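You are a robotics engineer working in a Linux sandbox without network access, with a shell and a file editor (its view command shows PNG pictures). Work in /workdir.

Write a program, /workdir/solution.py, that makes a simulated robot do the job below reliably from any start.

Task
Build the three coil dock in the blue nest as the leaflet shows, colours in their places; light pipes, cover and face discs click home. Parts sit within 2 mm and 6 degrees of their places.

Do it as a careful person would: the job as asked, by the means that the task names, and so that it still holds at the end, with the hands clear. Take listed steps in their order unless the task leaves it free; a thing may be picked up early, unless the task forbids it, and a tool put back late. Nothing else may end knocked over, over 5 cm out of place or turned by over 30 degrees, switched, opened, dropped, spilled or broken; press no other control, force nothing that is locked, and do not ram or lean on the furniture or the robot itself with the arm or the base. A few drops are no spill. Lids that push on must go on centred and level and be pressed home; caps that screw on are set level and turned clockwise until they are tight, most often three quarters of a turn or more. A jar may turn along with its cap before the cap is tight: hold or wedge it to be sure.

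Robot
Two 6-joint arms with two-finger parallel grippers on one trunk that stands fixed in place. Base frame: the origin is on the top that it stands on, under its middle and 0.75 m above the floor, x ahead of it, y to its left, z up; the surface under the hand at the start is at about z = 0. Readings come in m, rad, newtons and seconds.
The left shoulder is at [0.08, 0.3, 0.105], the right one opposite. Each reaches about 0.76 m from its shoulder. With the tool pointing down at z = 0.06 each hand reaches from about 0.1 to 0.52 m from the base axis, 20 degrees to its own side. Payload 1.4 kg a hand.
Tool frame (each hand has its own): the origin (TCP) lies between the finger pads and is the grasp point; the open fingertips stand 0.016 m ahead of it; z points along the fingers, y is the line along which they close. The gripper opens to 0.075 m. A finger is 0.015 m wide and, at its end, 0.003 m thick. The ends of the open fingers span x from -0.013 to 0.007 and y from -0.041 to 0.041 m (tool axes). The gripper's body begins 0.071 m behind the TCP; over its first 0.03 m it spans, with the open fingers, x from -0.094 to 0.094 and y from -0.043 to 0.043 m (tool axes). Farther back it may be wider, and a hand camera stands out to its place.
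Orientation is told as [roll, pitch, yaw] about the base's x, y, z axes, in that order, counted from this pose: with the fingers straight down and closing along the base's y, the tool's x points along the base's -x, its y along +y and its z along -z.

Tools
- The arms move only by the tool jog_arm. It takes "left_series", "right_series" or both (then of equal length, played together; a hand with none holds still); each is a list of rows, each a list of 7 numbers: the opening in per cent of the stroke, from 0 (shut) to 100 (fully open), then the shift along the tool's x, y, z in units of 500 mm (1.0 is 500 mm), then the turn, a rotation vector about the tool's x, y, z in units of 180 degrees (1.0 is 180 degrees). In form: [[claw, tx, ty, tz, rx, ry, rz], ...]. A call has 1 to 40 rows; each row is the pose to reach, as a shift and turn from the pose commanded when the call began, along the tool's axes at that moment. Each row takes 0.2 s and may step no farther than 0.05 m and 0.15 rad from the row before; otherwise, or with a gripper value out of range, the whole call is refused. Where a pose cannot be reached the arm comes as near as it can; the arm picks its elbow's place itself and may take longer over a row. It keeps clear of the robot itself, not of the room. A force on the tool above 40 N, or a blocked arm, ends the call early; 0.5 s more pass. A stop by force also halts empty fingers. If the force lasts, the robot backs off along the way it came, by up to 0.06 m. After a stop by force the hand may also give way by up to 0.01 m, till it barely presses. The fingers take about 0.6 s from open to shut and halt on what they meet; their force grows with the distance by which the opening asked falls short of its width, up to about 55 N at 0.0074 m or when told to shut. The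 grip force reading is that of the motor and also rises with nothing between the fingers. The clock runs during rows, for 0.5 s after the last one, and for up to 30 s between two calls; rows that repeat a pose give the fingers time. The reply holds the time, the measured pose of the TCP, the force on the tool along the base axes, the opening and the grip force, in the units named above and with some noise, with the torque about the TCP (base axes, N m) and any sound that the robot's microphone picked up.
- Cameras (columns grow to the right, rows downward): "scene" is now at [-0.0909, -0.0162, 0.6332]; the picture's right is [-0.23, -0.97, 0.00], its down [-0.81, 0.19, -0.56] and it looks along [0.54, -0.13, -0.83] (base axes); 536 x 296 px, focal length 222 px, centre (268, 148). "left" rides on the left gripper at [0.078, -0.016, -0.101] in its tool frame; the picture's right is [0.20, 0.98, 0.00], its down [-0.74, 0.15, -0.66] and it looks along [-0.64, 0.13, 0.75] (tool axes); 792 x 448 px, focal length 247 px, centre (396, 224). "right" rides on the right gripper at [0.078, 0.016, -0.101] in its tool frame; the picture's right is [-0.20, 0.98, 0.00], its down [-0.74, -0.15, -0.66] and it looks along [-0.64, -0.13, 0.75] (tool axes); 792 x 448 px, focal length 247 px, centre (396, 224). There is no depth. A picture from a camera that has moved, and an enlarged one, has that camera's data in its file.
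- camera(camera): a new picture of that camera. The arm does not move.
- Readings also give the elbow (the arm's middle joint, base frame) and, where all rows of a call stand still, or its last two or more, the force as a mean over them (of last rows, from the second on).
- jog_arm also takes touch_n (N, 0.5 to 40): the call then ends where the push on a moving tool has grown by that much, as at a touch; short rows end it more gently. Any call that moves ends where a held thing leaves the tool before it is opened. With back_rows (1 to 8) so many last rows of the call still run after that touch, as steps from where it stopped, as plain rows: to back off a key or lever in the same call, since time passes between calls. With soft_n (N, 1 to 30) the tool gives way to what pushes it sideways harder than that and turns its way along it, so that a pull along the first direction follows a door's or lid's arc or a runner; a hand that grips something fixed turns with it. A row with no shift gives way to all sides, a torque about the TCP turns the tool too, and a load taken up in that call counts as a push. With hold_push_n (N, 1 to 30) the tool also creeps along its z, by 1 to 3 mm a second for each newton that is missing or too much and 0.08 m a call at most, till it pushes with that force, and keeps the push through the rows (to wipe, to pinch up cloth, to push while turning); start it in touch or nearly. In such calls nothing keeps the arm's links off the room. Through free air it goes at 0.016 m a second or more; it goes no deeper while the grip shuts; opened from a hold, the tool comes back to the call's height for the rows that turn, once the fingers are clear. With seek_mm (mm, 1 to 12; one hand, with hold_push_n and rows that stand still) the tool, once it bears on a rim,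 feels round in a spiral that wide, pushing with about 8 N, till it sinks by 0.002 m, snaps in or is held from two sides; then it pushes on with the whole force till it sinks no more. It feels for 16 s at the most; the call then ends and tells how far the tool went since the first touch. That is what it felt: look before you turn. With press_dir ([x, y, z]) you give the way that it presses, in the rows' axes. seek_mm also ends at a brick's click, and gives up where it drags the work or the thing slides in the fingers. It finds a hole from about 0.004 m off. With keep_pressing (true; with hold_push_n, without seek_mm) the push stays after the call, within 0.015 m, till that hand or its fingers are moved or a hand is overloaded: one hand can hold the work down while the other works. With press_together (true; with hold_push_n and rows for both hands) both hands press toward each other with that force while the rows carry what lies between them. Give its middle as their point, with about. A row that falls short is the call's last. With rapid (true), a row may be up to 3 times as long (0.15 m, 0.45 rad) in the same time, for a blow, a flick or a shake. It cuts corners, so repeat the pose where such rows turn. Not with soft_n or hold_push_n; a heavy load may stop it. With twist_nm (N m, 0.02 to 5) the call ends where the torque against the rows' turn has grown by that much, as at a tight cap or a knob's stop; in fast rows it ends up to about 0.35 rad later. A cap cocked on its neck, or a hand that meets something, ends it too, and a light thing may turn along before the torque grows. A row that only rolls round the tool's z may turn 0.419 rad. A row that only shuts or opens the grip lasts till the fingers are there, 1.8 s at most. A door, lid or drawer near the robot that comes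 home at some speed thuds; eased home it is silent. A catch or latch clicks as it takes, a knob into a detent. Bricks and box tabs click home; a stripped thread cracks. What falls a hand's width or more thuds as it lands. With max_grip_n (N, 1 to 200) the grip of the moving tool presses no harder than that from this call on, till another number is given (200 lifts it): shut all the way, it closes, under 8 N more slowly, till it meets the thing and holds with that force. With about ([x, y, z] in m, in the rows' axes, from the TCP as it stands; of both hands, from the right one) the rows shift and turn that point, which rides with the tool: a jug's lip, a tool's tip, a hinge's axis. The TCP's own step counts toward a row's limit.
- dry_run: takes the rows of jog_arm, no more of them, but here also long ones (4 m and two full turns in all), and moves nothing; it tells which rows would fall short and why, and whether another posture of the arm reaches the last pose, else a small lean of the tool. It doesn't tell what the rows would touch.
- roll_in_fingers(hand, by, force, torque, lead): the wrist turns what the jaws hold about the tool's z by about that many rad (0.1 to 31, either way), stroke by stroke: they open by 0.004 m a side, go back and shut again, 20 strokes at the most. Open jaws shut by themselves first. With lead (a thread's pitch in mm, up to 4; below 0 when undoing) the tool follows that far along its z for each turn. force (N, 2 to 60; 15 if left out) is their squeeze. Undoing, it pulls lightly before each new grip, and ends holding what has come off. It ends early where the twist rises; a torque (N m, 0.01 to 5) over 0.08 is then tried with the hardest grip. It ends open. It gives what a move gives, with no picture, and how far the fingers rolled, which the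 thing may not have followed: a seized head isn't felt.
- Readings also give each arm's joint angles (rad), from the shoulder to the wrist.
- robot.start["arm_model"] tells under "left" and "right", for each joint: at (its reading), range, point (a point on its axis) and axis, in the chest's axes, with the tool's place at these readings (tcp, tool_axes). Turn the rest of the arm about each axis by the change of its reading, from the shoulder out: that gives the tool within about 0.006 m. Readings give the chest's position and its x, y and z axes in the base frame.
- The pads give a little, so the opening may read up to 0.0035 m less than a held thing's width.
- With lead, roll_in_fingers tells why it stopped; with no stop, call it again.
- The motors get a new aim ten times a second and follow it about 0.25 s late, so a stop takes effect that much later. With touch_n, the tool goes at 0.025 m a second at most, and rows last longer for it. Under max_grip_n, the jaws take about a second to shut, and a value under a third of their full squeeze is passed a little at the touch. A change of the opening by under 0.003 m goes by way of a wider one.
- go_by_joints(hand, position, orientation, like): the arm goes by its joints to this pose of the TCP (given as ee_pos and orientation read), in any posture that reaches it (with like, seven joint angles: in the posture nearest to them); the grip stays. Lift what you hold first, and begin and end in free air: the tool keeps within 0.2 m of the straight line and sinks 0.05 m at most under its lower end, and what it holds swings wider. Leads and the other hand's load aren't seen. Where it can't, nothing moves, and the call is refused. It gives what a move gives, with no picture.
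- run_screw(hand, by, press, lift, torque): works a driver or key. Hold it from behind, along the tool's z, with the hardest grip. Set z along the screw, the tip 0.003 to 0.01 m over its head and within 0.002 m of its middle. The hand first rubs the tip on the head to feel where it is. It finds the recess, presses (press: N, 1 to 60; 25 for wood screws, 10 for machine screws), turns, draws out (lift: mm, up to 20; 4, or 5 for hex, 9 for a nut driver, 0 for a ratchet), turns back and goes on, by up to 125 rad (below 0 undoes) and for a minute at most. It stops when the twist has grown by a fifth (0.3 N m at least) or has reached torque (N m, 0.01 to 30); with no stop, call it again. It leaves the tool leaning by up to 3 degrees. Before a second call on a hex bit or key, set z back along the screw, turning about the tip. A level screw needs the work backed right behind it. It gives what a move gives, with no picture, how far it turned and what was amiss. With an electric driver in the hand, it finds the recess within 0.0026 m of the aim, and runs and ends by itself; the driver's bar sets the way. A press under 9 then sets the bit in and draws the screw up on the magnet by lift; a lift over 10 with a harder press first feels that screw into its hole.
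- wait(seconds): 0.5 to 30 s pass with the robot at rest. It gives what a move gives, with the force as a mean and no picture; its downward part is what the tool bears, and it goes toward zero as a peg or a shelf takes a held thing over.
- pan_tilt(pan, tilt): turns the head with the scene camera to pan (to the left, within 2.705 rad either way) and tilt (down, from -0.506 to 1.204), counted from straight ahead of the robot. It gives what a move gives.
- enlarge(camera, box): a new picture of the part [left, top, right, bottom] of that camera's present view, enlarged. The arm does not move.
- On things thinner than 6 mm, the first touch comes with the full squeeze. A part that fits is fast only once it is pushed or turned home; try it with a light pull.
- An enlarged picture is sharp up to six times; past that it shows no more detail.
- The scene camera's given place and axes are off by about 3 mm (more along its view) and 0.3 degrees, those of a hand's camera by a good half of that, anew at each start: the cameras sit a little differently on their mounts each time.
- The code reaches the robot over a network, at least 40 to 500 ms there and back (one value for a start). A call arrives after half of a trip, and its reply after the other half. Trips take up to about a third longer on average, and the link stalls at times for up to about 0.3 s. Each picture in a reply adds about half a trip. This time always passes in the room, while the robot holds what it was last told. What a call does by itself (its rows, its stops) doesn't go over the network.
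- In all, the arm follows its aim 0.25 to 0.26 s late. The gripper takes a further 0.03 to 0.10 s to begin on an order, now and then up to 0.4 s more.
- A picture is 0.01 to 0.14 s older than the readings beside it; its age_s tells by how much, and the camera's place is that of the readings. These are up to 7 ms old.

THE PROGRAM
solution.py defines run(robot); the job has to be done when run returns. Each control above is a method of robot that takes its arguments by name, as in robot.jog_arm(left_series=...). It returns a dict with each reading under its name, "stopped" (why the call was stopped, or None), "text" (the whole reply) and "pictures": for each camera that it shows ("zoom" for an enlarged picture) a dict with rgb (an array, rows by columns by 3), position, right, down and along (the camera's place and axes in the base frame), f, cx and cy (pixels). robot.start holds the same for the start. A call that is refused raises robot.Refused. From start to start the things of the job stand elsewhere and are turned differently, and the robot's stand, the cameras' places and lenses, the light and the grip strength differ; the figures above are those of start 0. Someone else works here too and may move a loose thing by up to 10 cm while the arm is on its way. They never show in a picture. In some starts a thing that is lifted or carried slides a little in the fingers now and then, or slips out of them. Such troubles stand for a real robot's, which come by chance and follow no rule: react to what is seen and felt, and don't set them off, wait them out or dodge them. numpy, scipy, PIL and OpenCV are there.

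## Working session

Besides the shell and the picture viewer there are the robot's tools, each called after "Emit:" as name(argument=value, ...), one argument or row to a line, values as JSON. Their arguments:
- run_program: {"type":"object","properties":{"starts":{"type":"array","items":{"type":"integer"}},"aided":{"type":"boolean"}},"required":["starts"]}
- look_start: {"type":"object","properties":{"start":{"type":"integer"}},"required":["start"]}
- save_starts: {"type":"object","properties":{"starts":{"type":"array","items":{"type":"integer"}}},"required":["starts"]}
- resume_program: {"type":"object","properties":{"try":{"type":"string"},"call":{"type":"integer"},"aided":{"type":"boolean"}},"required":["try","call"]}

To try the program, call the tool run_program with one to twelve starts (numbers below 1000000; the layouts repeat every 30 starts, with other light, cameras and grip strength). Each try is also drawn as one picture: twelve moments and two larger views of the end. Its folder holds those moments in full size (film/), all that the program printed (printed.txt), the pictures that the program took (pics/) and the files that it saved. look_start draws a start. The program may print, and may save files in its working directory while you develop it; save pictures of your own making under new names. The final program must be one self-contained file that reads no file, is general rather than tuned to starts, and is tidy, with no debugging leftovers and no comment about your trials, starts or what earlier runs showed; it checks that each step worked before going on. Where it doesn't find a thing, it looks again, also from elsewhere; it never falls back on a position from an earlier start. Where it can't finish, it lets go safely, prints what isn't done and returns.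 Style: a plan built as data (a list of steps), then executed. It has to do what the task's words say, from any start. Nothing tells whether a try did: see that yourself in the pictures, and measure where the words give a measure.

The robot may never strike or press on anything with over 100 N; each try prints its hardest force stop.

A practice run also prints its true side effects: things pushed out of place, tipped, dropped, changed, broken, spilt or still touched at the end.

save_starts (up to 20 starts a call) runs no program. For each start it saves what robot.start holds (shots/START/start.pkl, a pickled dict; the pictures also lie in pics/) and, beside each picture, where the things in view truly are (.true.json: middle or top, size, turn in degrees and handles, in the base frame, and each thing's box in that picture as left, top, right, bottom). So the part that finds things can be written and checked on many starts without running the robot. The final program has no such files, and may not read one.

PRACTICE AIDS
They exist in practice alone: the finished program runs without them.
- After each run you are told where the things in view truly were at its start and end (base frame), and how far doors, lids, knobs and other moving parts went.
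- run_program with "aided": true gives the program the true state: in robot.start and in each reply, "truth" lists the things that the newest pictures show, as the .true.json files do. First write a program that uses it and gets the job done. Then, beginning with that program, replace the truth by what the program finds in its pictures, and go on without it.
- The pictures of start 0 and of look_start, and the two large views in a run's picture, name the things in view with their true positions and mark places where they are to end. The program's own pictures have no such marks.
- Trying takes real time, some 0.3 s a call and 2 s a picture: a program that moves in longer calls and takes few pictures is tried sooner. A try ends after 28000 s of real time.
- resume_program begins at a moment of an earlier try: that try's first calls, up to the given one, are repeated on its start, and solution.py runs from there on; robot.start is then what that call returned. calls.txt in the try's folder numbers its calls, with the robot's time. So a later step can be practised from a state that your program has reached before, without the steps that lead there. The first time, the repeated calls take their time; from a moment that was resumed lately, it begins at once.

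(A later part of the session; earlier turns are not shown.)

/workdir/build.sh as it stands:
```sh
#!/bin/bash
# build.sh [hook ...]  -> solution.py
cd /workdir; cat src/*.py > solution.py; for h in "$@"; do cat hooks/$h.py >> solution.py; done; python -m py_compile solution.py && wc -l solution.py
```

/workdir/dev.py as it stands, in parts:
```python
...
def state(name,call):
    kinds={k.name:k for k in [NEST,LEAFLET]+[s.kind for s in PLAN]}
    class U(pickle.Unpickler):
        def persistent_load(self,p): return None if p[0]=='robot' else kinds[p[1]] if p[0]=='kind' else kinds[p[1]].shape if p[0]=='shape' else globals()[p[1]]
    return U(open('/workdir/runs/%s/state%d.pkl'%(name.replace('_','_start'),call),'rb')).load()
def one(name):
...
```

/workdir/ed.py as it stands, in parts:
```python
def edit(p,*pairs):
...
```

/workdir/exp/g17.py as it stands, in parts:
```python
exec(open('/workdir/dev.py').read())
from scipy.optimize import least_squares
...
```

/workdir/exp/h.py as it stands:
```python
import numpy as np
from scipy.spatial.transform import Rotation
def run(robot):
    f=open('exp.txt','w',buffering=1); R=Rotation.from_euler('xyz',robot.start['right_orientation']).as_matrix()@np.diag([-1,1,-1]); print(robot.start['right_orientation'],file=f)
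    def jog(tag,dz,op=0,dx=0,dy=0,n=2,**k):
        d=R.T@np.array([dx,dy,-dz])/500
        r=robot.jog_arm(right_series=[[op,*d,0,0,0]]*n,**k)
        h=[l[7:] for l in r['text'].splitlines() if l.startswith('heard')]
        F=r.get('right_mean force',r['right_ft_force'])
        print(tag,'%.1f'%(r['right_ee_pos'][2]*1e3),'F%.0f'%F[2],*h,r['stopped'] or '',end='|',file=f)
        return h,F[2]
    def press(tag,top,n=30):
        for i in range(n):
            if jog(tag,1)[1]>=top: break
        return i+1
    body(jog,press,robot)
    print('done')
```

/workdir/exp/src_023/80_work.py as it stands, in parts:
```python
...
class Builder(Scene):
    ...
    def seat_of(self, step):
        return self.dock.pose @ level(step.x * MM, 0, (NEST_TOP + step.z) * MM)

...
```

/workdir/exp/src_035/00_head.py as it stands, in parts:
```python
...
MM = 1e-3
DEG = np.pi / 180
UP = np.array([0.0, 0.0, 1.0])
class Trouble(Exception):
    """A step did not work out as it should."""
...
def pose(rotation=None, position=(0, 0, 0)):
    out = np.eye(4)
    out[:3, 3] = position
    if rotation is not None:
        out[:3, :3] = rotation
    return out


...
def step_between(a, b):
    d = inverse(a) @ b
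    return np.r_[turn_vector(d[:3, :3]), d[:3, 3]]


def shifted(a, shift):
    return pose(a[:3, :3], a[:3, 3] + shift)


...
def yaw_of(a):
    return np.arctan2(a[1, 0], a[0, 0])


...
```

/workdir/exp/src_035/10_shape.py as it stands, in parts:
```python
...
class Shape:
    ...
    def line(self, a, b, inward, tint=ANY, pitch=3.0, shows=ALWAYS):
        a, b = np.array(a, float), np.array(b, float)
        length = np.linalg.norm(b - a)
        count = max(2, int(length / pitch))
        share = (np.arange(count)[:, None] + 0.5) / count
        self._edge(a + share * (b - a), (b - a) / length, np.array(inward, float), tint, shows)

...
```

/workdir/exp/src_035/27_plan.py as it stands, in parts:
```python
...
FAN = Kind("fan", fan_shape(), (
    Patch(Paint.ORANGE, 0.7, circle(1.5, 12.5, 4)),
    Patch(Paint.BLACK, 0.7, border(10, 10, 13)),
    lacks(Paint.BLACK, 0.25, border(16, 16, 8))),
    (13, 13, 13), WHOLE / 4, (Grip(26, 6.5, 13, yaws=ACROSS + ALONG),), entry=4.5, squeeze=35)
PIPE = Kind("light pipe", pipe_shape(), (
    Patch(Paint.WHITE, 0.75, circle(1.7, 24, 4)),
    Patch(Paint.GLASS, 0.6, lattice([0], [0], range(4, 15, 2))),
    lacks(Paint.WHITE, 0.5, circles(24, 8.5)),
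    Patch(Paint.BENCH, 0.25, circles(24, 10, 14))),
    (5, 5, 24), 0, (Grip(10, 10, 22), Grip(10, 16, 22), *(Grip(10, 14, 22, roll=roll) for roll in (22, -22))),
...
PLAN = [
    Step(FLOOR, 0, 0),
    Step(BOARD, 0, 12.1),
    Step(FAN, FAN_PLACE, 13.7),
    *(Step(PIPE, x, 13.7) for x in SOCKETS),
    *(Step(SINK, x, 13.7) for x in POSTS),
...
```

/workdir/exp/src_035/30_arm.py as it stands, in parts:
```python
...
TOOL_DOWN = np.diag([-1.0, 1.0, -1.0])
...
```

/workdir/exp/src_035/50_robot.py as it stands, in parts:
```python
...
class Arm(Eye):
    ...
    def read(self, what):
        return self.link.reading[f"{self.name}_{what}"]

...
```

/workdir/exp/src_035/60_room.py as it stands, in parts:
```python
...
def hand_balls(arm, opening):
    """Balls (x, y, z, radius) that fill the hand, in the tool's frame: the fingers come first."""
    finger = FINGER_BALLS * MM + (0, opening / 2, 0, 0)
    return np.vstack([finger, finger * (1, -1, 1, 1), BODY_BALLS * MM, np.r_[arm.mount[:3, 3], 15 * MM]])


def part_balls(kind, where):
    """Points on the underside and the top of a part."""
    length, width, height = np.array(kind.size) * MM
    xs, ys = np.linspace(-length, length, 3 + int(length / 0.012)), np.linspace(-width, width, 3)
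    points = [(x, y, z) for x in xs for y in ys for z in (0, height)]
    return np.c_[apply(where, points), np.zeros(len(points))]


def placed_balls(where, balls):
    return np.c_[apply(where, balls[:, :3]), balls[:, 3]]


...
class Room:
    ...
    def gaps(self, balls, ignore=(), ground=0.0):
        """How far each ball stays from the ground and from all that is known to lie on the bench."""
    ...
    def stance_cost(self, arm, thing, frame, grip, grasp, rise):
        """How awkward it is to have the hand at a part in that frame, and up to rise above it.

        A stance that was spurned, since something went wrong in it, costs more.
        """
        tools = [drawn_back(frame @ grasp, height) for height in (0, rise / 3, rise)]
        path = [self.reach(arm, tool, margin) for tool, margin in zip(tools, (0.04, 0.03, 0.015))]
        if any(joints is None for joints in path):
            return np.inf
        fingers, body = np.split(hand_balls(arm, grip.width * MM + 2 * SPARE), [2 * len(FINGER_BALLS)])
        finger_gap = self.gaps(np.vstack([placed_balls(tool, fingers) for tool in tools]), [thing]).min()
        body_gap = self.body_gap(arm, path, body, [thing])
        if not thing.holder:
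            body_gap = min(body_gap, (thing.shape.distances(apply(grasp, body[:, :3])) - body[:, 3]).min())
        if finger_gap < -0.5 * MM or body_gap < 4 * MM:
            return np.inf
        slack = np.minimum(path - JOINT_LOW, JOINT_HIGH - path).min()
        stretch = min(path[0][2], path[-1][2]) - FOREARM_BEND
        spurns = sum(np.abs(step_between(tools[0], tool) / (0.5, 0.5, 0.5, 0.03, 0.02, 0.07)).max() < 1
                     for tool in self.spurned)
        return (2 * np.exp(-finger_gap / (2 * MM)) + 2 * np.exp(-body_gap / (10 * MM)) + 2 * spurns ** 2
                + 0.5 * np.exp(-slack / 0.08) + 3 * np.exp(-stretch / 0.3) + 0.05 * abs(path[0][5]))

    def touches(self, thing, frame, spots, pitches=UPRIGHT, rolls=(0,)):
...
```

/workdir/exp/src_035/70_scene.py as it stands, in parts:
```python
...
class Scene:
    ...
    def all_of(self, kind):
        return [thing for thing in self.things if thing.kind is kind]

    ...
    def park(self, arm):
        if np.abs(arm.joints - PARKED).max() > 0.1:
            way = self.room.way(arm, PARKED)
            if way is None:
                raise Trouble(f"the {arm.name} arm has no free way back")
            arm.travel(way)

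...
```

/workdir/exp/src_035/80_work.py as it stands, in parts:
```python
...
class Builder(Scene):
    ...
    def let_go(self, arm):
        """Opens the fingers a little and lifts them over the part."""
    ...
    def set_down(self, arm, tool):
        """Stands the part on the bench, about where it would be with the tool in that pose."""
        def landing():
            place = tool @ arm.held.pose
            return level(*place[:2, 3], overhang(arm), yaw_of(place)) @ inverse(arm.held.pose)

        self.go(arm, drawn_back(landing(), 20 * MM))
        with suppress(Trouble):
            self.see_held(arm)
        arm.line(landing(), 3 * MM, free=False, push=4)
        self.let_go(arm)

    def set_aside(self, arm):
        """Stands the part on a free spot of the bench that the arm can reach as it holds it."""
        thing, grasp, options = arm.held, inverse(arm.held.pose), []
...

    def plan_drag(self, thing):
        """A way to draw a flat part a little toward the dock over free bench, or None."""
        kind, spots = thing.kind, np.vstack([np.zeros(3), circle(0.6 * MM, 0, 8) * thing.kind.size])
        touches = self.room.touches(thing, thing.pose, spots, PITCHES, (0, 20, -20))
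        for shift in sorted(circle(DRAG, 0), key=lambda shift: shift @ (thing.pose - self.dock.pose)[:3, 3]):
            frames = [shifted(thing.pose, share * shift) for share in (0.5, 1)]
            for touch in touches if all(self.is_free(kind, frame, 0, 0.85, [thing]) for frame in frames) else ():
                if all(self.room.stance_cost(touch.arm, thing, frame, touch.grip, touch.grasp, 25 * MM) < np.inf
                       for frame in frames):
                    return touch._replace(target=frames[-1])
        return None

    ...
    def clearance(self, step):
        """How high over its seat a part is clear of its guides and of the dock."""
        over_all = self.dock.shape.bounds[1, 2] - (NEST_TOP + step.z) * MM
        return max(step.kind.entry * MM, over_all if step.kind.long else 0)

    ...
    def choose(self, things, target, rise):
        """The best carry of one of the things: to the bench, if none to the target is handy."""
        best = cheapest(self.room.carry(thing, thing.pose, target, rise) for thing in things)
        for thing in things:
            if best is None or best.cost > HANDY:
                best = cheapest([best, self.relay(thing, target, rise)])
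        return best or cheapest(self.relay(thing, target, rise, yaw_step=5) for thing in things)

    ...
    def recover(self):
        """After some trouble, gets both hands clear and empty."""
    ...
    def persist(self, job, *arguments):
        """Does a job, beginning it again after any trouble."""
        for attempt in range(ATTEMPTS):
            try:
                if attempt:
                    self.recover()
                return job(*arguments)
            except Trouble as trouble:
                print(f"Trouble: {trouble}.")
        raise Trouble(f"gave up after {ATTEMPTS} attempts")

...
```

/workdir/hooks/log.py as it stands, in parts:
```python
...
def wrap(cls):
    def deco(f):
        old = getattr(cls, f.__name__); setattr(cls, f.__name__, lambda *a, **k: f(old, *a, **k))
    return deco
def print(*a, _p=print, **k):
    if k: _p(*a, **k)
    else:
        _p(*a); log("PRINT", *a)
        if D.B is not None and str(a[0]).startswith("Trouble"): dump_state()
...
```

```bash
cd /workdir; cat src/10_shape.py src/20_fit.py src/22_chart.py
```

```text
# ---------------------------------------------------------------- outlines of things

BRIGHT = np.array([0.58, 0.58, 0.58])
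DARK = -BRIGHT
PALE = np.array([0.95, -0.3, -0.1])
ORANGE = np.array([0.95, 0.15, -0.3])
BLUE = np.array([0.0, -0.55, 0.85])
GREEN = np.array([-0.3, 0.85, -0.5])
ANY = np.zeros(3)
ALWAYS, INSIDE, OUTSIDE = 0, 1, -1


class Drum(namedtuple("Drum", "middle radius bottom top bore", defaults=[0.0])):
    """An upright cylinder, perhaps with a bore of that radius."""

    def shifted(self, shift):
        return self._replace(middle=self.middle + shift[:2], bottom=self.bottom + shift[2],
                             top=self.top + shift[2])

    def distances(self, points):
        aside = np.linalg.norm(points[:, :2] - self.middle, axis=1) - self.radius
        return np.maximum(aside, np.maximum(self.bottom - points[:, 2], points[:, 2] - self.top))

    def stops(self, points, rays, grow):
        offset, flat = points[:, :2] - self.middle, (rays[:, :2] ** 2).sum(1)
        middle = -(offset * rays[:, :2]).sum(1) / flat
        square = middle ** 2 - ((offset ** 2).sum(1) - (self.radius + grow) ** 2) / flat
        half = np.sqrt(np.maximum(square, 0))
        ends = np.sort((np.array([self.bottom - grow, self.top + grow]) - points[:, 2:]) / rays[:, 2:])
        enter, leave = np.maximum(middle - half, ends[:, 0]), np.minimum(middle + half, ends[:, 1])
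        stopped = enter.clip(0) < leave.clip(0, 1)
        return stopped & ~self.passes(points, rays, grow) if self.bore else stopped

    def passes(self, points, rays, grow):
        """Which rays leave by the bore without meeting its wall."""
        ends = [points + rays * ((z - points[:, 2:]) / rays[:, 2:]).clip(0) for z in (self.bottom, self.top)]
        return np.all([np.linalg.norm(end[:, :2] - self.middle, axis=1) < self.bore - grow
                       for end in ends], axis=0)


class Hull(namedtuple("Hull", "planes holes")):
    """A convex solid, with the bores of drums as the holes through it."""

    def shifted(self, shift):
        normals = self.planes[:, :3]
        return Hull(np.c_[normals, self.planes[:, 3] - normals @ shift],
                    [hole.shifted(shift) for hole in self.holes])

    def distances(self, points):
        return (points @ self.planes[:, :3].T + self.planes[:, 3]).max(1)

    def stops(self, points, rays, grow):
        rate = rays @ self.planes[:, :3].T
        crossing = (grow - self.planes[:, 3] - points @ self.planes[:, :3].T) / rate
        stopped = (np.where(rate < 0, crossing, 0).max(1, initial=0)
                   < np.where(rate > 0, crossing, 1).min(1, initial=1))
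        for hole in self.holes:
            stopped &= ~hole.passes(points, rays, grow)
        return stopped


def circle(radius, z, count=12, x=0.0, y=0.0):
    angle = np.arange(count) * 2 * np.pi / count
    return np.c_[x + radius * np.cos(angle), y + radius * np.sin(angle), np.full(count, z)]


def lattice(*axes):
    return np.array(list(itertools.product(*axes)), float)


class Shape:
    """Edges of a thing, and the solids that can hide edges. Drawn in millimetres.

    An edge's tint is the colour by which its inner side differs from its outer side. Some edges
    show only to an eye that is INSIDE or OUTSIDE of them.
    """

    def __init__(self):
        self.edges, self.shafts, self.solids = [], [], []
        self.bounds = np.zeros((0, 3))

    def _enclose(self, corners):
        corners = np.vstack([self.bounds, corners])
        self.bounds = np.array([corners.min(0), corners.max(0)])

    def _edge(self, points, tangents, inward, tint, shows):
        parts = np.broadcast_arrays(points * MM, tangents, inward, tint)
        self.edges.append(np.c_[np.hstack(parts), np.full(len(points), shows)])

    def line(self, a, b, inward, tint=ANY, pitch=3.0, shows=ALWAYS):
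        a, b = np.array(a, float), np.array(b, float)
        length = np.linalg.norm(b - a)
        count = max(2, int(length / pitch))
        share = (np.arange(count)[:, None] + 0.5) / count
        self._edge(a + share * (b - a), (b - a) / length, np.array(inward, float), tint, shows)

    def frame(self, x0, x1, y0, y1, z, tint=ANY, pitch=3.0, corner=0.5, shows=ALWAYS):
        for y, inward in ((y0, 1), (y1, -1)):
            self.line((x0 + corner, y, z), (x1 - corner, y, z), (0, inward, 0), tint, pitch, shows)
        for x, inward in ((x0, 1), (x1, -1)):
            self.line((x, y0 + corner, z), (x, y1 - corner, z), (inward, 0, 0), tint, pitch, shows)

    def ring(self, x, y, z, radius, tint=ANY, count=24, shows=ALWAYS):
        out = circle(1, 0, count)
        self._edge((x, y, z) + radius * out, np.cross(UP, out), -out, tint, shows)

    def box(self, x0, x1, y0, y1, z0, z1, holes=()):
        """Holes are (x, radius) pairs on the middle line."""
        planes = np.c_[np.vstack([-np.eye(3), np.eye(3)]), np.array([x0, y0, z0, -x1, -y1, -z1]) * MM]
        self.solids.append(Hull(planes, [Drum(np.array([x, 0]) * MM, *np.array([bore, z0, z1, bore]) * MM)
                                         for x, bore in holes]))
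        self._enclose(np.array([(x0, y0, z0), (x1, y1, z1)]) * MM)

    def hull(self, corners):
        self.solids.append(Hull(ConvexHull(np.array(corners) * MM).equations, []))
        self._enclose(np.array(corners) * MM)

    def drum(self, x, y, radius, z0, z1, bore=0.0):
        self.solids.append(Drum(np.array([x, y]) * MM, *np.array([radius, z0, z1, bore]) * MM))
        self._enclose(np.array([(x - radius, y - radius, z0), (x + radius, y + radius, z1)]) * MM)

    def shaft(self, x, y, radius, z0, z1, tint=ANY, count=8):
        """An upright cylinder whose flanks are seen as edges."""
        self.drum(x, y, radius, z0, z1)
        self.shafts.append((self.solids[-1], tint, count))

    def add(self, other, x=0.0, z=0.0, edges=True):
        """Takes in another shape, set down at x and z (millimetres)."""
        shift = np.array([x, 0, z]) * MM
        self.solids += [solid.shifted(shift) for solid in other.solids]
        self._enclose(other.bounds + shift)
        if edges:
            self.edges += [edge + np.r_[shift, np.zeros(10)] for edge in other.edges]
            self.shafts += [(drum.shifted(shift), tint, count) for drum, tint, count in other.shafts]
        return self

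    def corners(self, grow=0.0):
        return lattice(*(self.bounds + [[-grow], [grow]]).T)

    def span(self):
        return np.ptp(np.vstack(self.edges)[:, :3], axis=0).max()

    def distances(self, points):
        """How far the points lie outside the solids, at least."""
        return np.min([solid.distances(points) for solid in self.solids], axis=0)

    def samples(self, eye):
        """Rows of point, tangent, inward and tint, for the edges that show from the eye."""
        rows = np.vstack(self.edges)
        rows = [rows[rows[:, 12] * ((eye - rows[:, :3]) * rows[:, 6:9]).sum(1) >= 0, :12]]
        for drum, tint, count in self.shafts:
            toward = eye[:2] - drum.middle
            if np.linalg.norm(toward) > 1.5 * drum.radius:
                spread = np.arccos(drum.radius / np.linalg.norm(toward))
                heights = np.linspace(drum.bottom, drum.top, 2 * count + 1)[1::2, None]
                for angle in np.arctan2(toward[1], toward[0]) + np.array([-spread, spread]):
                    out = np.array([np.cos(angle), np.sin(angle), 0])
                    points = np.r_[drum.middle, 0] + drum.radius * out + heights * UP
                    rows.append(np.hstack(np.broadcast_arrays(points, UP, -out, tint)))
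        rows = np.vstack(rows)
        return rows[~self.hides(rows[:, :3], eye)]

    def hides(self, points, eye, grow=-0.2 * MM):
        """Which points have one of the solids between them and the eye."""
        rays = eye - points
        rays[np.abs(rays) < 1e-9] = 1e-9
        hidden = np.zeros(len(points), bool)
        for solid in self.solids:
            hidden |= solid.stops(points, rays, grow)
        return hidden


class Balls(namedtuple("Balls", "rows")):
    """Balls (x, y, z, radius) that can hide points, as a shape can."""

    def hides(self, points, eye, grow=0.0):
        rays, offsets = eye - points, self.rows[:, None, :3] - points
        shares = ((offsets * rays).sum(2) / (rays ** 2).sum(1)).clip(0, 1)
        return (np.linalg.norm(offsets - shares[..., None] * rays, axis=2) < self.rows[:, 3:] + grow).any(0)


# ---------------------------------------------------------------- fitting outlines to pictures

class Picture:
    def __init__(self, data):
        self.rgb = np.asarray(data["rgb"])
        self.f, self.centre = data["f"], np.array([data["cx"], data["cy"]])
        self.size = np.array(self.rgb.shape[1::-1])
        axes = np.c_[data["right"], data["down"], data["along"]]
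        self.pose = pose(Rotation.from_matrix(axes).as_matrix(), data["position"])

    def project(self, points):
        """Pixels of points given in the camera's frame."""
        return self.centre.astype(points.dtype) + self.f * points[..., :2] / np.maximum(points[..., 2:], 1e-3)

    def inside(self, pixels, margin=3):
        return ((pixels >= margin) & (pixels <= self.size - margin)).all(-1)

    @lru_cache(8)
    def blurred(self, blur):
        image = self.rgb.astype(np.float32)
        return cv2.GaussianBlur(image, (0, 0), blur) if blur else image

    def colours(self, pixels, blur=0.0):
        grid = (pixels - 0.5).astype(np.float32)
        return cv2.remap(self.blurred(round(3 * blur) / 3), grid[..., 0], grid[..., 1], cv2.INTER_LINEAR,
                         borderMode=cv2.BORDER_REPLICATE)

    @lru_cache(6)
    def slopes(self, blur, shrink):
        """Colour gradients down and across a shrunk and blurred copy, evened out for brightness."""
        small = cv2.resize(self.rgb.astype(np.float32), None, fx=1 / shrink, fy=1 / shrink,
                           interpolation=cv2.INTER_AREA)
        smooth = cv2.GaussianBlur(small, (0, 0), blur / shrink)
        gain = 100 * max(1.0, 0.8 * blur) / shrink / (60 + smooth.mean(2, keepdims=True))
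        return [slope * gain for slope in np.gradient(smooth, axis=(0, 1))]


Fit = namedtuple("Fit", "pose step information support count")


class Fitter:
    """Finds a shape's pose in the camera's frame from pictures taken from one place.

    Blinds are (shape, pose) pairs of other things that may stand in front of it.
    """

    def __init__(self, pictures, shape, blinds=()):
        self.pictures = sorted(pictures, key=lambda picture: -picture.f)
        self.shape, self.blinds = shape, blinds

    def seen(self, where):
        """Per picture, the visible edge samples that no sharper picture shows."""
        rows = self.shape.samples(inverse(where)[:3, 3])
        points = apply(where, rows[:, :3])
        free = points[:, 2] > 0.03
        for shape, place in self.blinds:
            back = inverse(place)
            free &= ~shape.hides(apply(back, points), back[:3, 3], grow=0.7 * MM)
        for picture in self.pictures:
            mine = free & picture.inside(picture.project(points), 5)
            free &= ~mine
            if mine.any():
                yield picture, rows[mine]

    @staticmethod
    def outline(picture, rows, where):
        """Pixels, inward normals, and how far along these the pixels move per step of the pose."""
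        points = apply(where, rows[:, :3])
        pixels = picture.project(points)
        along = picture.project(apply(where, rows[:, :3] + 1e-4 * rows[:, 3:6])) - pixels
        inward = picture.project(apply(where, rows[:, :3] + 1e-4 * rows[:, 6:9])) - pixels
        normals = along[:, ::-1] * (-1, 1) / (np.linalg.norm(along, axis=1, keepdims=True) + 1e-12)
        normals *= np.where((normals * inward).sum(1, keepdims=True) < 0, -1, 1)
        depth = points[:, 2:]
        pull = np.c_[normals, -(normals * points[:, :2] / depth).sum(1)] * picture.f / depth
        pull = pull @ where[:3, :3]
        return pixels, normals, np.c_[np.cross(rows[:, :3], pull), pull]

    @staticmethod
    def strengths(picture, rows, pixels, normals, offsets, blur):
        """How much like the expected edge the picture is at the offsets along each normal."""
        tangents = normals[:, ::-1] * (-1, 1)
        lines = pixels[:, None] + offsets[None, :, None] * normals[:, None]
        spread = max(1.5, 1.5 * blur)
        grid = np.concatenate([lines + k * spread * tangents[:, None] for k in (-1, 0, 1)], 1)
        profile = picture.colours(grid, blur).reshape(len(rows), 3, len(offsets), 3).mean(1)
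        rise = np.gradient(profile, offsets, axis=1) * max(1.0, 0.8 * blur)
        rise *= 100 / (60 + profile.mean(2, keepdims=True))
        return Fitter.likeness(rise, rows[:, None, 9:12]) * picture.inside(lines, 1)

    @staticmethod
    def likeness(rise, tint):
        """An edge of another tint than expected still counts, but for less."""
        size = np.sqrt(np.einsum("...c,...c", rise, rise))
        return np.maximum(np.einsum("...c,...c", rise, tint), np.where(tint.any(-1), 0.15, 0.7) * size)

    def scores(self, where, steps, grain):
        """How well each of many trial steps away from a pose fits, judged at a grain (metres)."""
        score = np.zeros(len(steps))
        turns = where[:3, :3] @ Rotation.from_rotvec(steps[:, :3]).as_matrix()
        shifts = apply(where, steps[:, 3:])
        for picture, rows in self.seen(where):
            rows = rows[::1 + len(rows) // 160]
            _, normals, _ = self.outline(picture, rows, where)
            blur = max(0.8, 0.6 * grain * picture.f / np.linalg.norm(where[:3, 3]))
            blur = float(np.exp(np.round(4 * np.log(blur)) / 4))
            shrink = max(1, int(blur / 1.5))
            slope_v, slope_u = picture.slopes(blur, shrink)
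            pixels = picture.project(rows[:, :3] @ turns.transpose(0, 2, 1) + shifts[:, None])
            last = np.array(slope_u.shape[1::-1]) - 1
            u, v = np.moveaxis(np.clip(pixels / shrink, 0, last).astype(int), -1, 0)
            rise = slope_u[v, u] * normals[:, :1] + slope_v[v, u] * normals[:, 1:]
            strength = self.likeness(rise, rows[:, 9:12])
            score += np.where(picture.inside(pixels, 0), strength / (strength + 5), 0.3).sum(1)
        return score

    def doubt(self, where, spread):
        """How far the outline may lie from where it is expected, in metres."""
        squares = [np.einsum("ni,ij,nj->n", pull, spread, pull) / picture.f ** 2
                   for picture, rows in self.seen(where)
                   for pull in [self.outline(picture, rows, where)[2]]]
        return np.sqrt(np.hstack(squares).mean()) * np.linalg.norm(where[:3, 3]) if squares else 0.0

    def locate(self, guess, spread):
        """The best fit within the spread: trial poses are drawn, and the best ones followed up."""
        doubt, size = self.doubt(guess, spread), self.shape.span()
        draws = np.random.default_rng(0).standard_normal((3000, 6)) @ np.linalg.cholesky(spread).T
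        starts, fine = [guess], max(0.7 * MM, 0.01 * size)
        if doubt > 0.7 * fine:
            grain = np.clip(doubt / 3, fine, 0.12 * size)
            order = np.argsort(-np.hstack([self.scores(guess, 1.3 * some, grain) for some in np.split(draws, 3)]))
            starts = [self.narrow(moved(guess, 1.3 * draws[k]), draws[:500] / doubt, grain, fine)
                      for k in order[:4]]
        fits = [self.refine(guess, spread, 1.2 * fine, start) for start in starts]
        return max(fits, key=lambda fit: fit.support * np.sqrt(fit.count) * np.exp(
            -0.004 * fit.step @ np.linalg.solve(spread, fit.step)))

    def narrow(self, where, draws, grain, fine):
        """Climbs to the best fit near a pose, at an ever finer grain."""
        for width in np.geomspace(grain, fine, 2 + int(grain > 2 * fine)):
            steps = 1.2 * width * draws
            where = moved(where, steps[np.argsort(-self.scores(where, steps, width))[:4]].mean(0))
        return where

    def matches(self, where, reach):
        """Per picture: samples, their pull on the pose, offsets to the edges and trust in these."""
        for picture, rows in self.seen(where):
            pixels, normals, pull = self.outline(picture, rows, where)
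            sigma = max(0.9, reach * picture.f / np.linalg.norm(where[:3, 3]))
            offsets = np.linspace(-1, 1, 25) * (2.5 * sigma + 2)
            strength = self.strengths(picture, rows, pixels, normals, offsets, 0.3 * sigma)
            before, here, after = strength[:, :-2], strength[:, 1:-1], strength[:, 2:]
            peak = (here > before) & (here >= after)
            bend = np.minimum(before - 2 * here + after, -1e-6)
            places = offsets[1:-1] + peak * 0.5 * (before - after) / bend * (offsets[1] - offsets[0])
            odds = peak * here ** 2 / (here ** 2 + 25) * np.sqrt(here / 10 + 0.2)
            odds = odds * np.exp(-0.5 * (places / sigma) ** 2)
            total = odds.sum(1)
            miss = (odds * places).sum(1) / (total + 1e-9)
            yield picture, rows, pull, miss, total / (total + 0.1), sigma

    def refine(self, guess, spread, reach=1.5 * MM, start=None):
        """Draws the outline onto the edges. Spread is the guess's covariance, in its own axes."""
        prior = np.linalg.inv(spread)
        where = guess if start is None else start
        information, support, count = np.zeros((6, 6)), 0.0, 0
        for width in np.r_[np.geomspace(reach, 0.2 * MM, 7), 0.2 * MM, 0.2 * MM]:
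            information, drive, found, count = np.zeros((6, 6)), np.zeros(6), 0.0, 0
            for picture, rows, pull, miss, trust, sigma in self.matches(where, width):
                weight = trust / (sigma + 0.5) ** 2
                information += (pull * weight[:, None]).T @ pull
                drive += pull.T @ (weight * miss)
                found, count = found + trust.sum(), count + len(rows)
            share = min(1.0, 120 / max(count, 1))
            information, support = information * share, found / max(count, 1)
            drive = drive * share - prior @ step_between(guess, where)
            where = moved(where, np.linalg.solve(information + prior, drive))
        return Fit(where, step_between(guess, where), information, support, count)


def spread_of(tilt, yaw, across, height):
    return np.diag(np.square([tilt, tilt, yaw, across, across, height]))


# ---------------------------------------------------------------- finding things by their colours

class Paint:
    """Ranges of redness, blueness and brightness: logarithms of ratios, evened out by the bench."""
    BENCH = (-2.0, -0.27), (-0.14, 0.04), (-0.9, 0.8)
    BLUE = (-0.9, -0.1), (0.2, 1.0), (-0.8, 1.0)
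    GREEN = (-1.4, -0.17), (-0.8, -0.15), (-0.9, 0.7)
    ORANGE = (0.28, 0.8), (-1.2, -0.27), (-0.7, 1.0)
    RED = (0.6, 1.6), (-0.35, 0.15), (-0.7, 0.8)
    YELLOW = (-0.05, 0.33), (-2.0, -0.5), (-0.2, 1.0)
    PINK = (0.14, 0.5), (-0.04, 0.25), (0.1, 1.1)
    WHITE = (-0.25, 0.16), (-0.17, 0.15), (0.33, 2.0)
    SNOW = (-0.25, 0.16), (-0.17, 0.15), (0.65, 2.0)
    GREY = (-0.22, 0.12), (-0.07, 0.2), (0.15, 0.85)
    SLATE = (-0.22, 0.14), (-0.06, 0.2), (-0.9, 0.35)
    GLASS = (-0.58, -0.1), (-0.025, 0.2), (-0.7, 1.1)
    BLACK = (-0.4, 0.25), (-0.2, 0.22), (-4.0, -0.15)


# At least that share of the points (millimetres) has the paint, or else lacks it.
Patch = namedtuple("Patch", "paint least points has", defaults=[True])


def lacks(paint, least, points):
    return Patch(paint, least, points, False)


class Chart:
    """The bench as seen from one place, redrawn from straight above."""
    CELL = 1.5 * MM
    XS, YS = np.arange(-0.06, 0.8, CELL), np.arange(-0.87, 0.87, CELL)

    def __init__(self, pictures, camera):
        self.eye, self.masks = camera[:3, 3], {}
        colours = np.zeros((len(self.XS), len(self.YS), 3), np.float32)
        self.shown = np.zeros(colours.shape[:2], bool)
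        across, along, _, origin = inverse(camera)[:3].T
        local = np.float32(self.XS[:, None, None] * across + origin) + np.float32(self.YS[:, None] * along)
        steep = np.linalg.norm(local, axis=2) < 2.4 * self.eye[2]
        for picture in pictures:
            pixels = picture.project(local)
            inside = picture.inside(pixels, 1) & steep
            colours[inside] = picture.colours(pixels, 0.6)[inside]
            self.shown |= inside
        red, green, blue = np.log(colours + 8).transpose(2, 0, 1)
        brightness = np.log(colours.mean(2) + 8)
        bench = self.shown & (red - green < -0.4) & (np.abs(blue - green + 0.06) < 0.13)
        cast, light = (np.median(tone[bench]) if bench.any() else 0 for tone in (blue - green + 0.06, brightness))
        self.tones = red - green, blue - green - cast, brightness - light

    @classmethod
    def cells(cls, x, y):
        return tuple(np.rint((place - axis[0]) / cls.CELL).astype(int).clip(0, len(axis) - 1)
                     for place, axis in ((x, cls.XS), (y, cls.YS)))

    @classmethod
    def extent(cls, mask):
        """The least and the greatest x and y of the mask's broad parts."""
        rows, columns = np.nonzero(ndimage.binary_opening(mask, np.ones((15, 15))))
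        return np.array([(axis[cells.min()], axis[cells.max()])
                         for axis, cells in ((cls.XS, rows), (cls.YS, columns))]).T

    def mask(self, paint):
        if paint not in self.masks:
            self.masks[paint] = self.shown & np.all([(low < tone) & (tone < high) for tone, (low, high)
                                                     in zip(self.tones, paint)], axis=0)
        return self.masks[paint]

    def shares(self, patch, spots, height):
        """For each spot (x, y, yaw), the share of the patch's points that look as they should."""
        x, y, z = (patch.points.T * MM).astype(np.float32)
        scale = self.eye[2] / (self.eye[2] - height - z)
        found = []
        for some in np.array_split(spots.astype(np.float32), 1 + len(spots) * len(x) // 100000):
            cos, sin = np.cos(some[:, 2:]), np.sin(some[:, 2:])
            places = some[:, :1] + cos * x - sin * y, some[:, 1:2] + sin * x + cos * y
            cells = self.cells(*(eye + scale * (place - eye) for place, eye in zip(places, self.eye)))
            found.append((self.shown[cells] & (self.mask(patch.paint)[cells] == patch.has)).mean(1))
        return np.concatenate(found)

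    def matches(self, patches, spots, height):
        """The spots at which all the patches match, with a score as a fourth column."""
        scores = np.zeros(len(spots))
        for patch in patches:
            shares = self.shares(patch, spots, height)
            good = shares >= patch.least
            spots, scores = spots[good], (scores + shares)[good]
        return np.c_[spots, scores]

    def search(self, patches, period, height):
        """Poses in which the patches match, best first. The first patch is round the middle."""
        size = max(np.abs(patch.points[:, :2]).max() for patch in patches) * MM
        step = np.clip(size / 50, self.CELL, 4 * MM)
        grid = np.stack(np.meshgrid(np.arange(0, 0.72, step), np.arange(-0.8, 0.8, step), 0), -1)
        middles = self.matches(patches[:1], grid.reshape(-1, 3), height)[:, :3]
        found = np.vstack([self.matches(patches[1:], middles + yaw * UP, height)
                           for yaw in np.arange(0, period or 1e-3, 2 * step / size)])
        spots, scores = found[:, :3], found[:, 3]
        while len(spots):
            best = spots[np.argmax(scores)]
            off = np.c_[spots[:, :2] - best[:2], wrapped(spots[:, 2] - best[2], period or 1)]
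            apart = np.hypot(off[:, 0], off[:, 1])
            near = (apart < 0.7 * size) & (np.abs(off[:, 2]) < 1)
            x, y, yaw = best + off[near & (apart < 10 * MM) & (scores > scores.max() - 0.05)].mean(0)
            yield level(x, y, height, yaw)
            spots, scores = spots[~near], scores[~near]
```

```bash
cd /workdir; grep -l Traceback runs/02[5-9]*/log.txt runs/03*/log.txt | xargs -I{} sh -c 'echo {}; grep -A30 Traceback {} | grep Error'; python - <<'E'
import sys; sys.path.insert(0,'/workdir')
from ed import edit
edit('src/60_room.py',
('''        A stance that was spurned, since something went wrong in it, costs more.
''','''        A stance costs more if it is like one in which something went wrong, above all a tight one.
'''),
('''        spurns = sum(np.abs(step_between(tools[0], tool) / (0.5, 0.5, 0.5, 0.03, 0.02, 0.07)).max() < 1
                     for tool in self.spurned)
        return (2 * np.exp(-finger_gap / (2 * MM)) + 2 * np.exp(-body_gap / (10 * MM)) + 2 * spurns ** 2
                + 0.5 * np.exp(-slack / 0.08) + 3 * np.exp(-stretch / 0.3) + 0.05 * abs(path[0][5]))
''','''        offs = [np.abs(step_between(tools[0], tool) / (0.5, 0.5, 0.5, 0.03, 0.02, 0.07)) for tool in self.spurned]
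        spurns = sum(1.15 - 0.3 * off[:3].max() for off in offs if off.max() < 1)
        return (2 * np.exp(-finger_gap / (2 * MM)) + (2 + 4 * spurns) * np.exp(-body_gap / (10 * MM))
                + 2 * spurns ** 2 + 0.5 * np.exp(-slack / 0.08) + 3 * np.exp(-stretch / 0.3)
                + 0.05 * abs(path[0][5]))
'''))
edit('src/80_work.py',
('''    def plan_drag(self, thing):
''','''    def lower(self, arm):
        """As a last resort, sets the part down on whatever lies under it."""
        carried = np.vstack([part_balls(arm.held.kind, arm.held.pose), hand_balls(arm, arm.grip.width * MM)])
        for _ in range(10):
            if (gap := self.room.gaps(placed_balls(arm.tool, carried)).min()) > 1.5 * MM:
                arm.line(shifted(arm.tool, -min(gap, 30 * MM) * UP), 3 * MM)
        self.let_go(arm)

    def plan_drag(self, thing):
'''),
('''        self.recover()
        for arm in self.arms:
            self.park(arm)
''','''        with suppress(Trouble):
            self.recover()
        for arm in self.arms:
            if arm.held:
                self.lower(arm)
            self.park(arm)
'''))
E
cat > hooks/giveup.py <<'E'

@wrap(Builder)
def insert(old, self, step, c, nudge):
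    if step.kind is FAN: raise Trouble("test")
    return old(self, step, c, nudge)
@wrap(Builder)
def set_aside(old, self, arm): raise Trouble("test2")
E
cat > /tmp/s2.py <<'E'
exec(open('/workdir/dev.py').read())
B=state('035_219',278); R=B.room; arm=B.arms[0]
th=min(B.all_of(PIPE),key=lambda t:abs(t.pose[0,3]-.124)); R.spurned.append(arm.tool)
st=PLAN[5]; c=B.choose([th],B.seat_of(st),B.clearance(st)+.014)
print(c.cost,PIPE.grips.index(c.grip),np.arcsin(-c.grasp[2,0])/DEG,yaw_of(c.source@c.grasp@pose(TOOL_DOWN))/DEG)
E
python /tmp/s2.py; ./build.sh log giveup
```

```text
runs/026_start140/log.txt
    if D.vain > 2: raise SystemError("search in vain")
SystemError: search in vain
runs/027_start158/log.txt
    if D.vain > 2: raise SystemError("search in vain")
SystemError: search in vain
runs/030_start189/log.txt
    if D.vain > 2: raise SystemError("search in vain")
SystemError: search in vain
runs/032_start23/log.txt
10.787688395879375 2 -22.0 -14.9114627561137
2494 solution.py
```

Emit:
run_program(
  starts=[223],
)

```text
start 223: the program ran to its end; ended at 251 s after 125 calls; force stops 0; side effects: none; picture: runs/036_start223/film.png
truly, at the start (base frame, m): dock floor middle [0.261, 0.102, 0.029], turned 90.0 degrees; green circuit board middle [0.335, 0.305, 0.018], turned -90.0 degrees; small fan middle [0.507, -0.301, 0.007], turned -86.0 degrees; finned heat sink middle [0.354, -0.55, 0.005], turned 74.0 degrees; ferrite disc middle [0.237, -0.255, 0.016], turned -90.0 degrees; blue rimmed coil middle [0.313, -0.33, 0.017], turned -90.0 degrees; finned heat sink middle [0.426, -0.449, 0.005], turned 12.0 degrees; ferrite disc middle [0.237, -0.33, 0.016], turned -90.0 degrees; yellow rimmed coil middle [0.313, -0.405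, 0.017], turned -90.0 degrees; finned heat sink middle [0.447, -0.251, 0.005], turned 77.0 degrees; red rimmed coil middle [0.313, -0.255, 0.017], turned -90.0 degrees; light pipe middle [0.406, 0.039, 0.012], turned -106.0 degrees; light pipe middle [0.359, 0.04, 0.012], turned 127.0 degrees; white dock cover middle [0.443, 0.297, 0.017], turned 87.0 degrees; black face disc middle [0.518, -0.445, 0.005], turned 22.0 degrees; grey face disc middle [0.411, -0.045, 0.005], turned -138.0 degrees
truly, at the end (base frame, m): dock floor middle [0.3, -0.02, 0.026], turned -90.0 degrees; green circuit board middle [0.3, -0.02, 0.026], turned -90.0 degrees; small fan middle [0.508, -0.297, 0.007], turned -85.0 degrees; finned heat sink middle [0.354, -0.55, 0.005], turned 74.0 degrees; ferrite disc middle [0.237, -0.255, 0.016], turned -90.0 degrees; blue rimmed coil middle [0.313, -0.33, 0.017], turned -90.0 degrees; finned heat sink middle [0.426, -0.449, 0.005], turned 12.0 degrees; ferrite disc middle [0.237, -0.33, 0.016], turned -90.0 degrees; yellow rimmed coil middle [0.313, -0.405, 0.017], turned -90.0 degrees; finned heat sink middle [0.447, -0.251, 0.005], turned 77.0 degrees; ferrite disc middle [0.237, -0.405, 0.016], turned -90.0 degrees; red rimmed coil middle [0.313, -0.255, 0.017], turned -90.0 degrees; light pipe middle [0.406, 0.039, 0.012], turned -106.0 degrees; light pipe middle [0.359, 0.04, 0.012], turned 127.0 degrees; light pipe middle [0.173, -0.09, 0.012], turned -35.0 degrees; white dock cover middle [0.443, 0.297, 0.017], turned 87.0 degrees
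Trouble: test.
Trouble: test2.
Trouble: test2.
Trouble: test2.
Trouble: test2.
Trouble: test2.
Trouble: test2.
Trouble: test2.
Stopped: gave up after 8 attempts.
Not fitted: fan, light pipe, light pipe, light pipe, heat sink, heat sink, heat sink, ferrite, ferrite, ferrite, blue coil, yellow coil, red coil, cover, black face disc, grey face disc, pink face disc.
```

```bash
cd /workdir; ./build.sh log; rm -rf /tmp/src_037; cp -r src /tmp/src_037
```

```text
2487 solution.py
```

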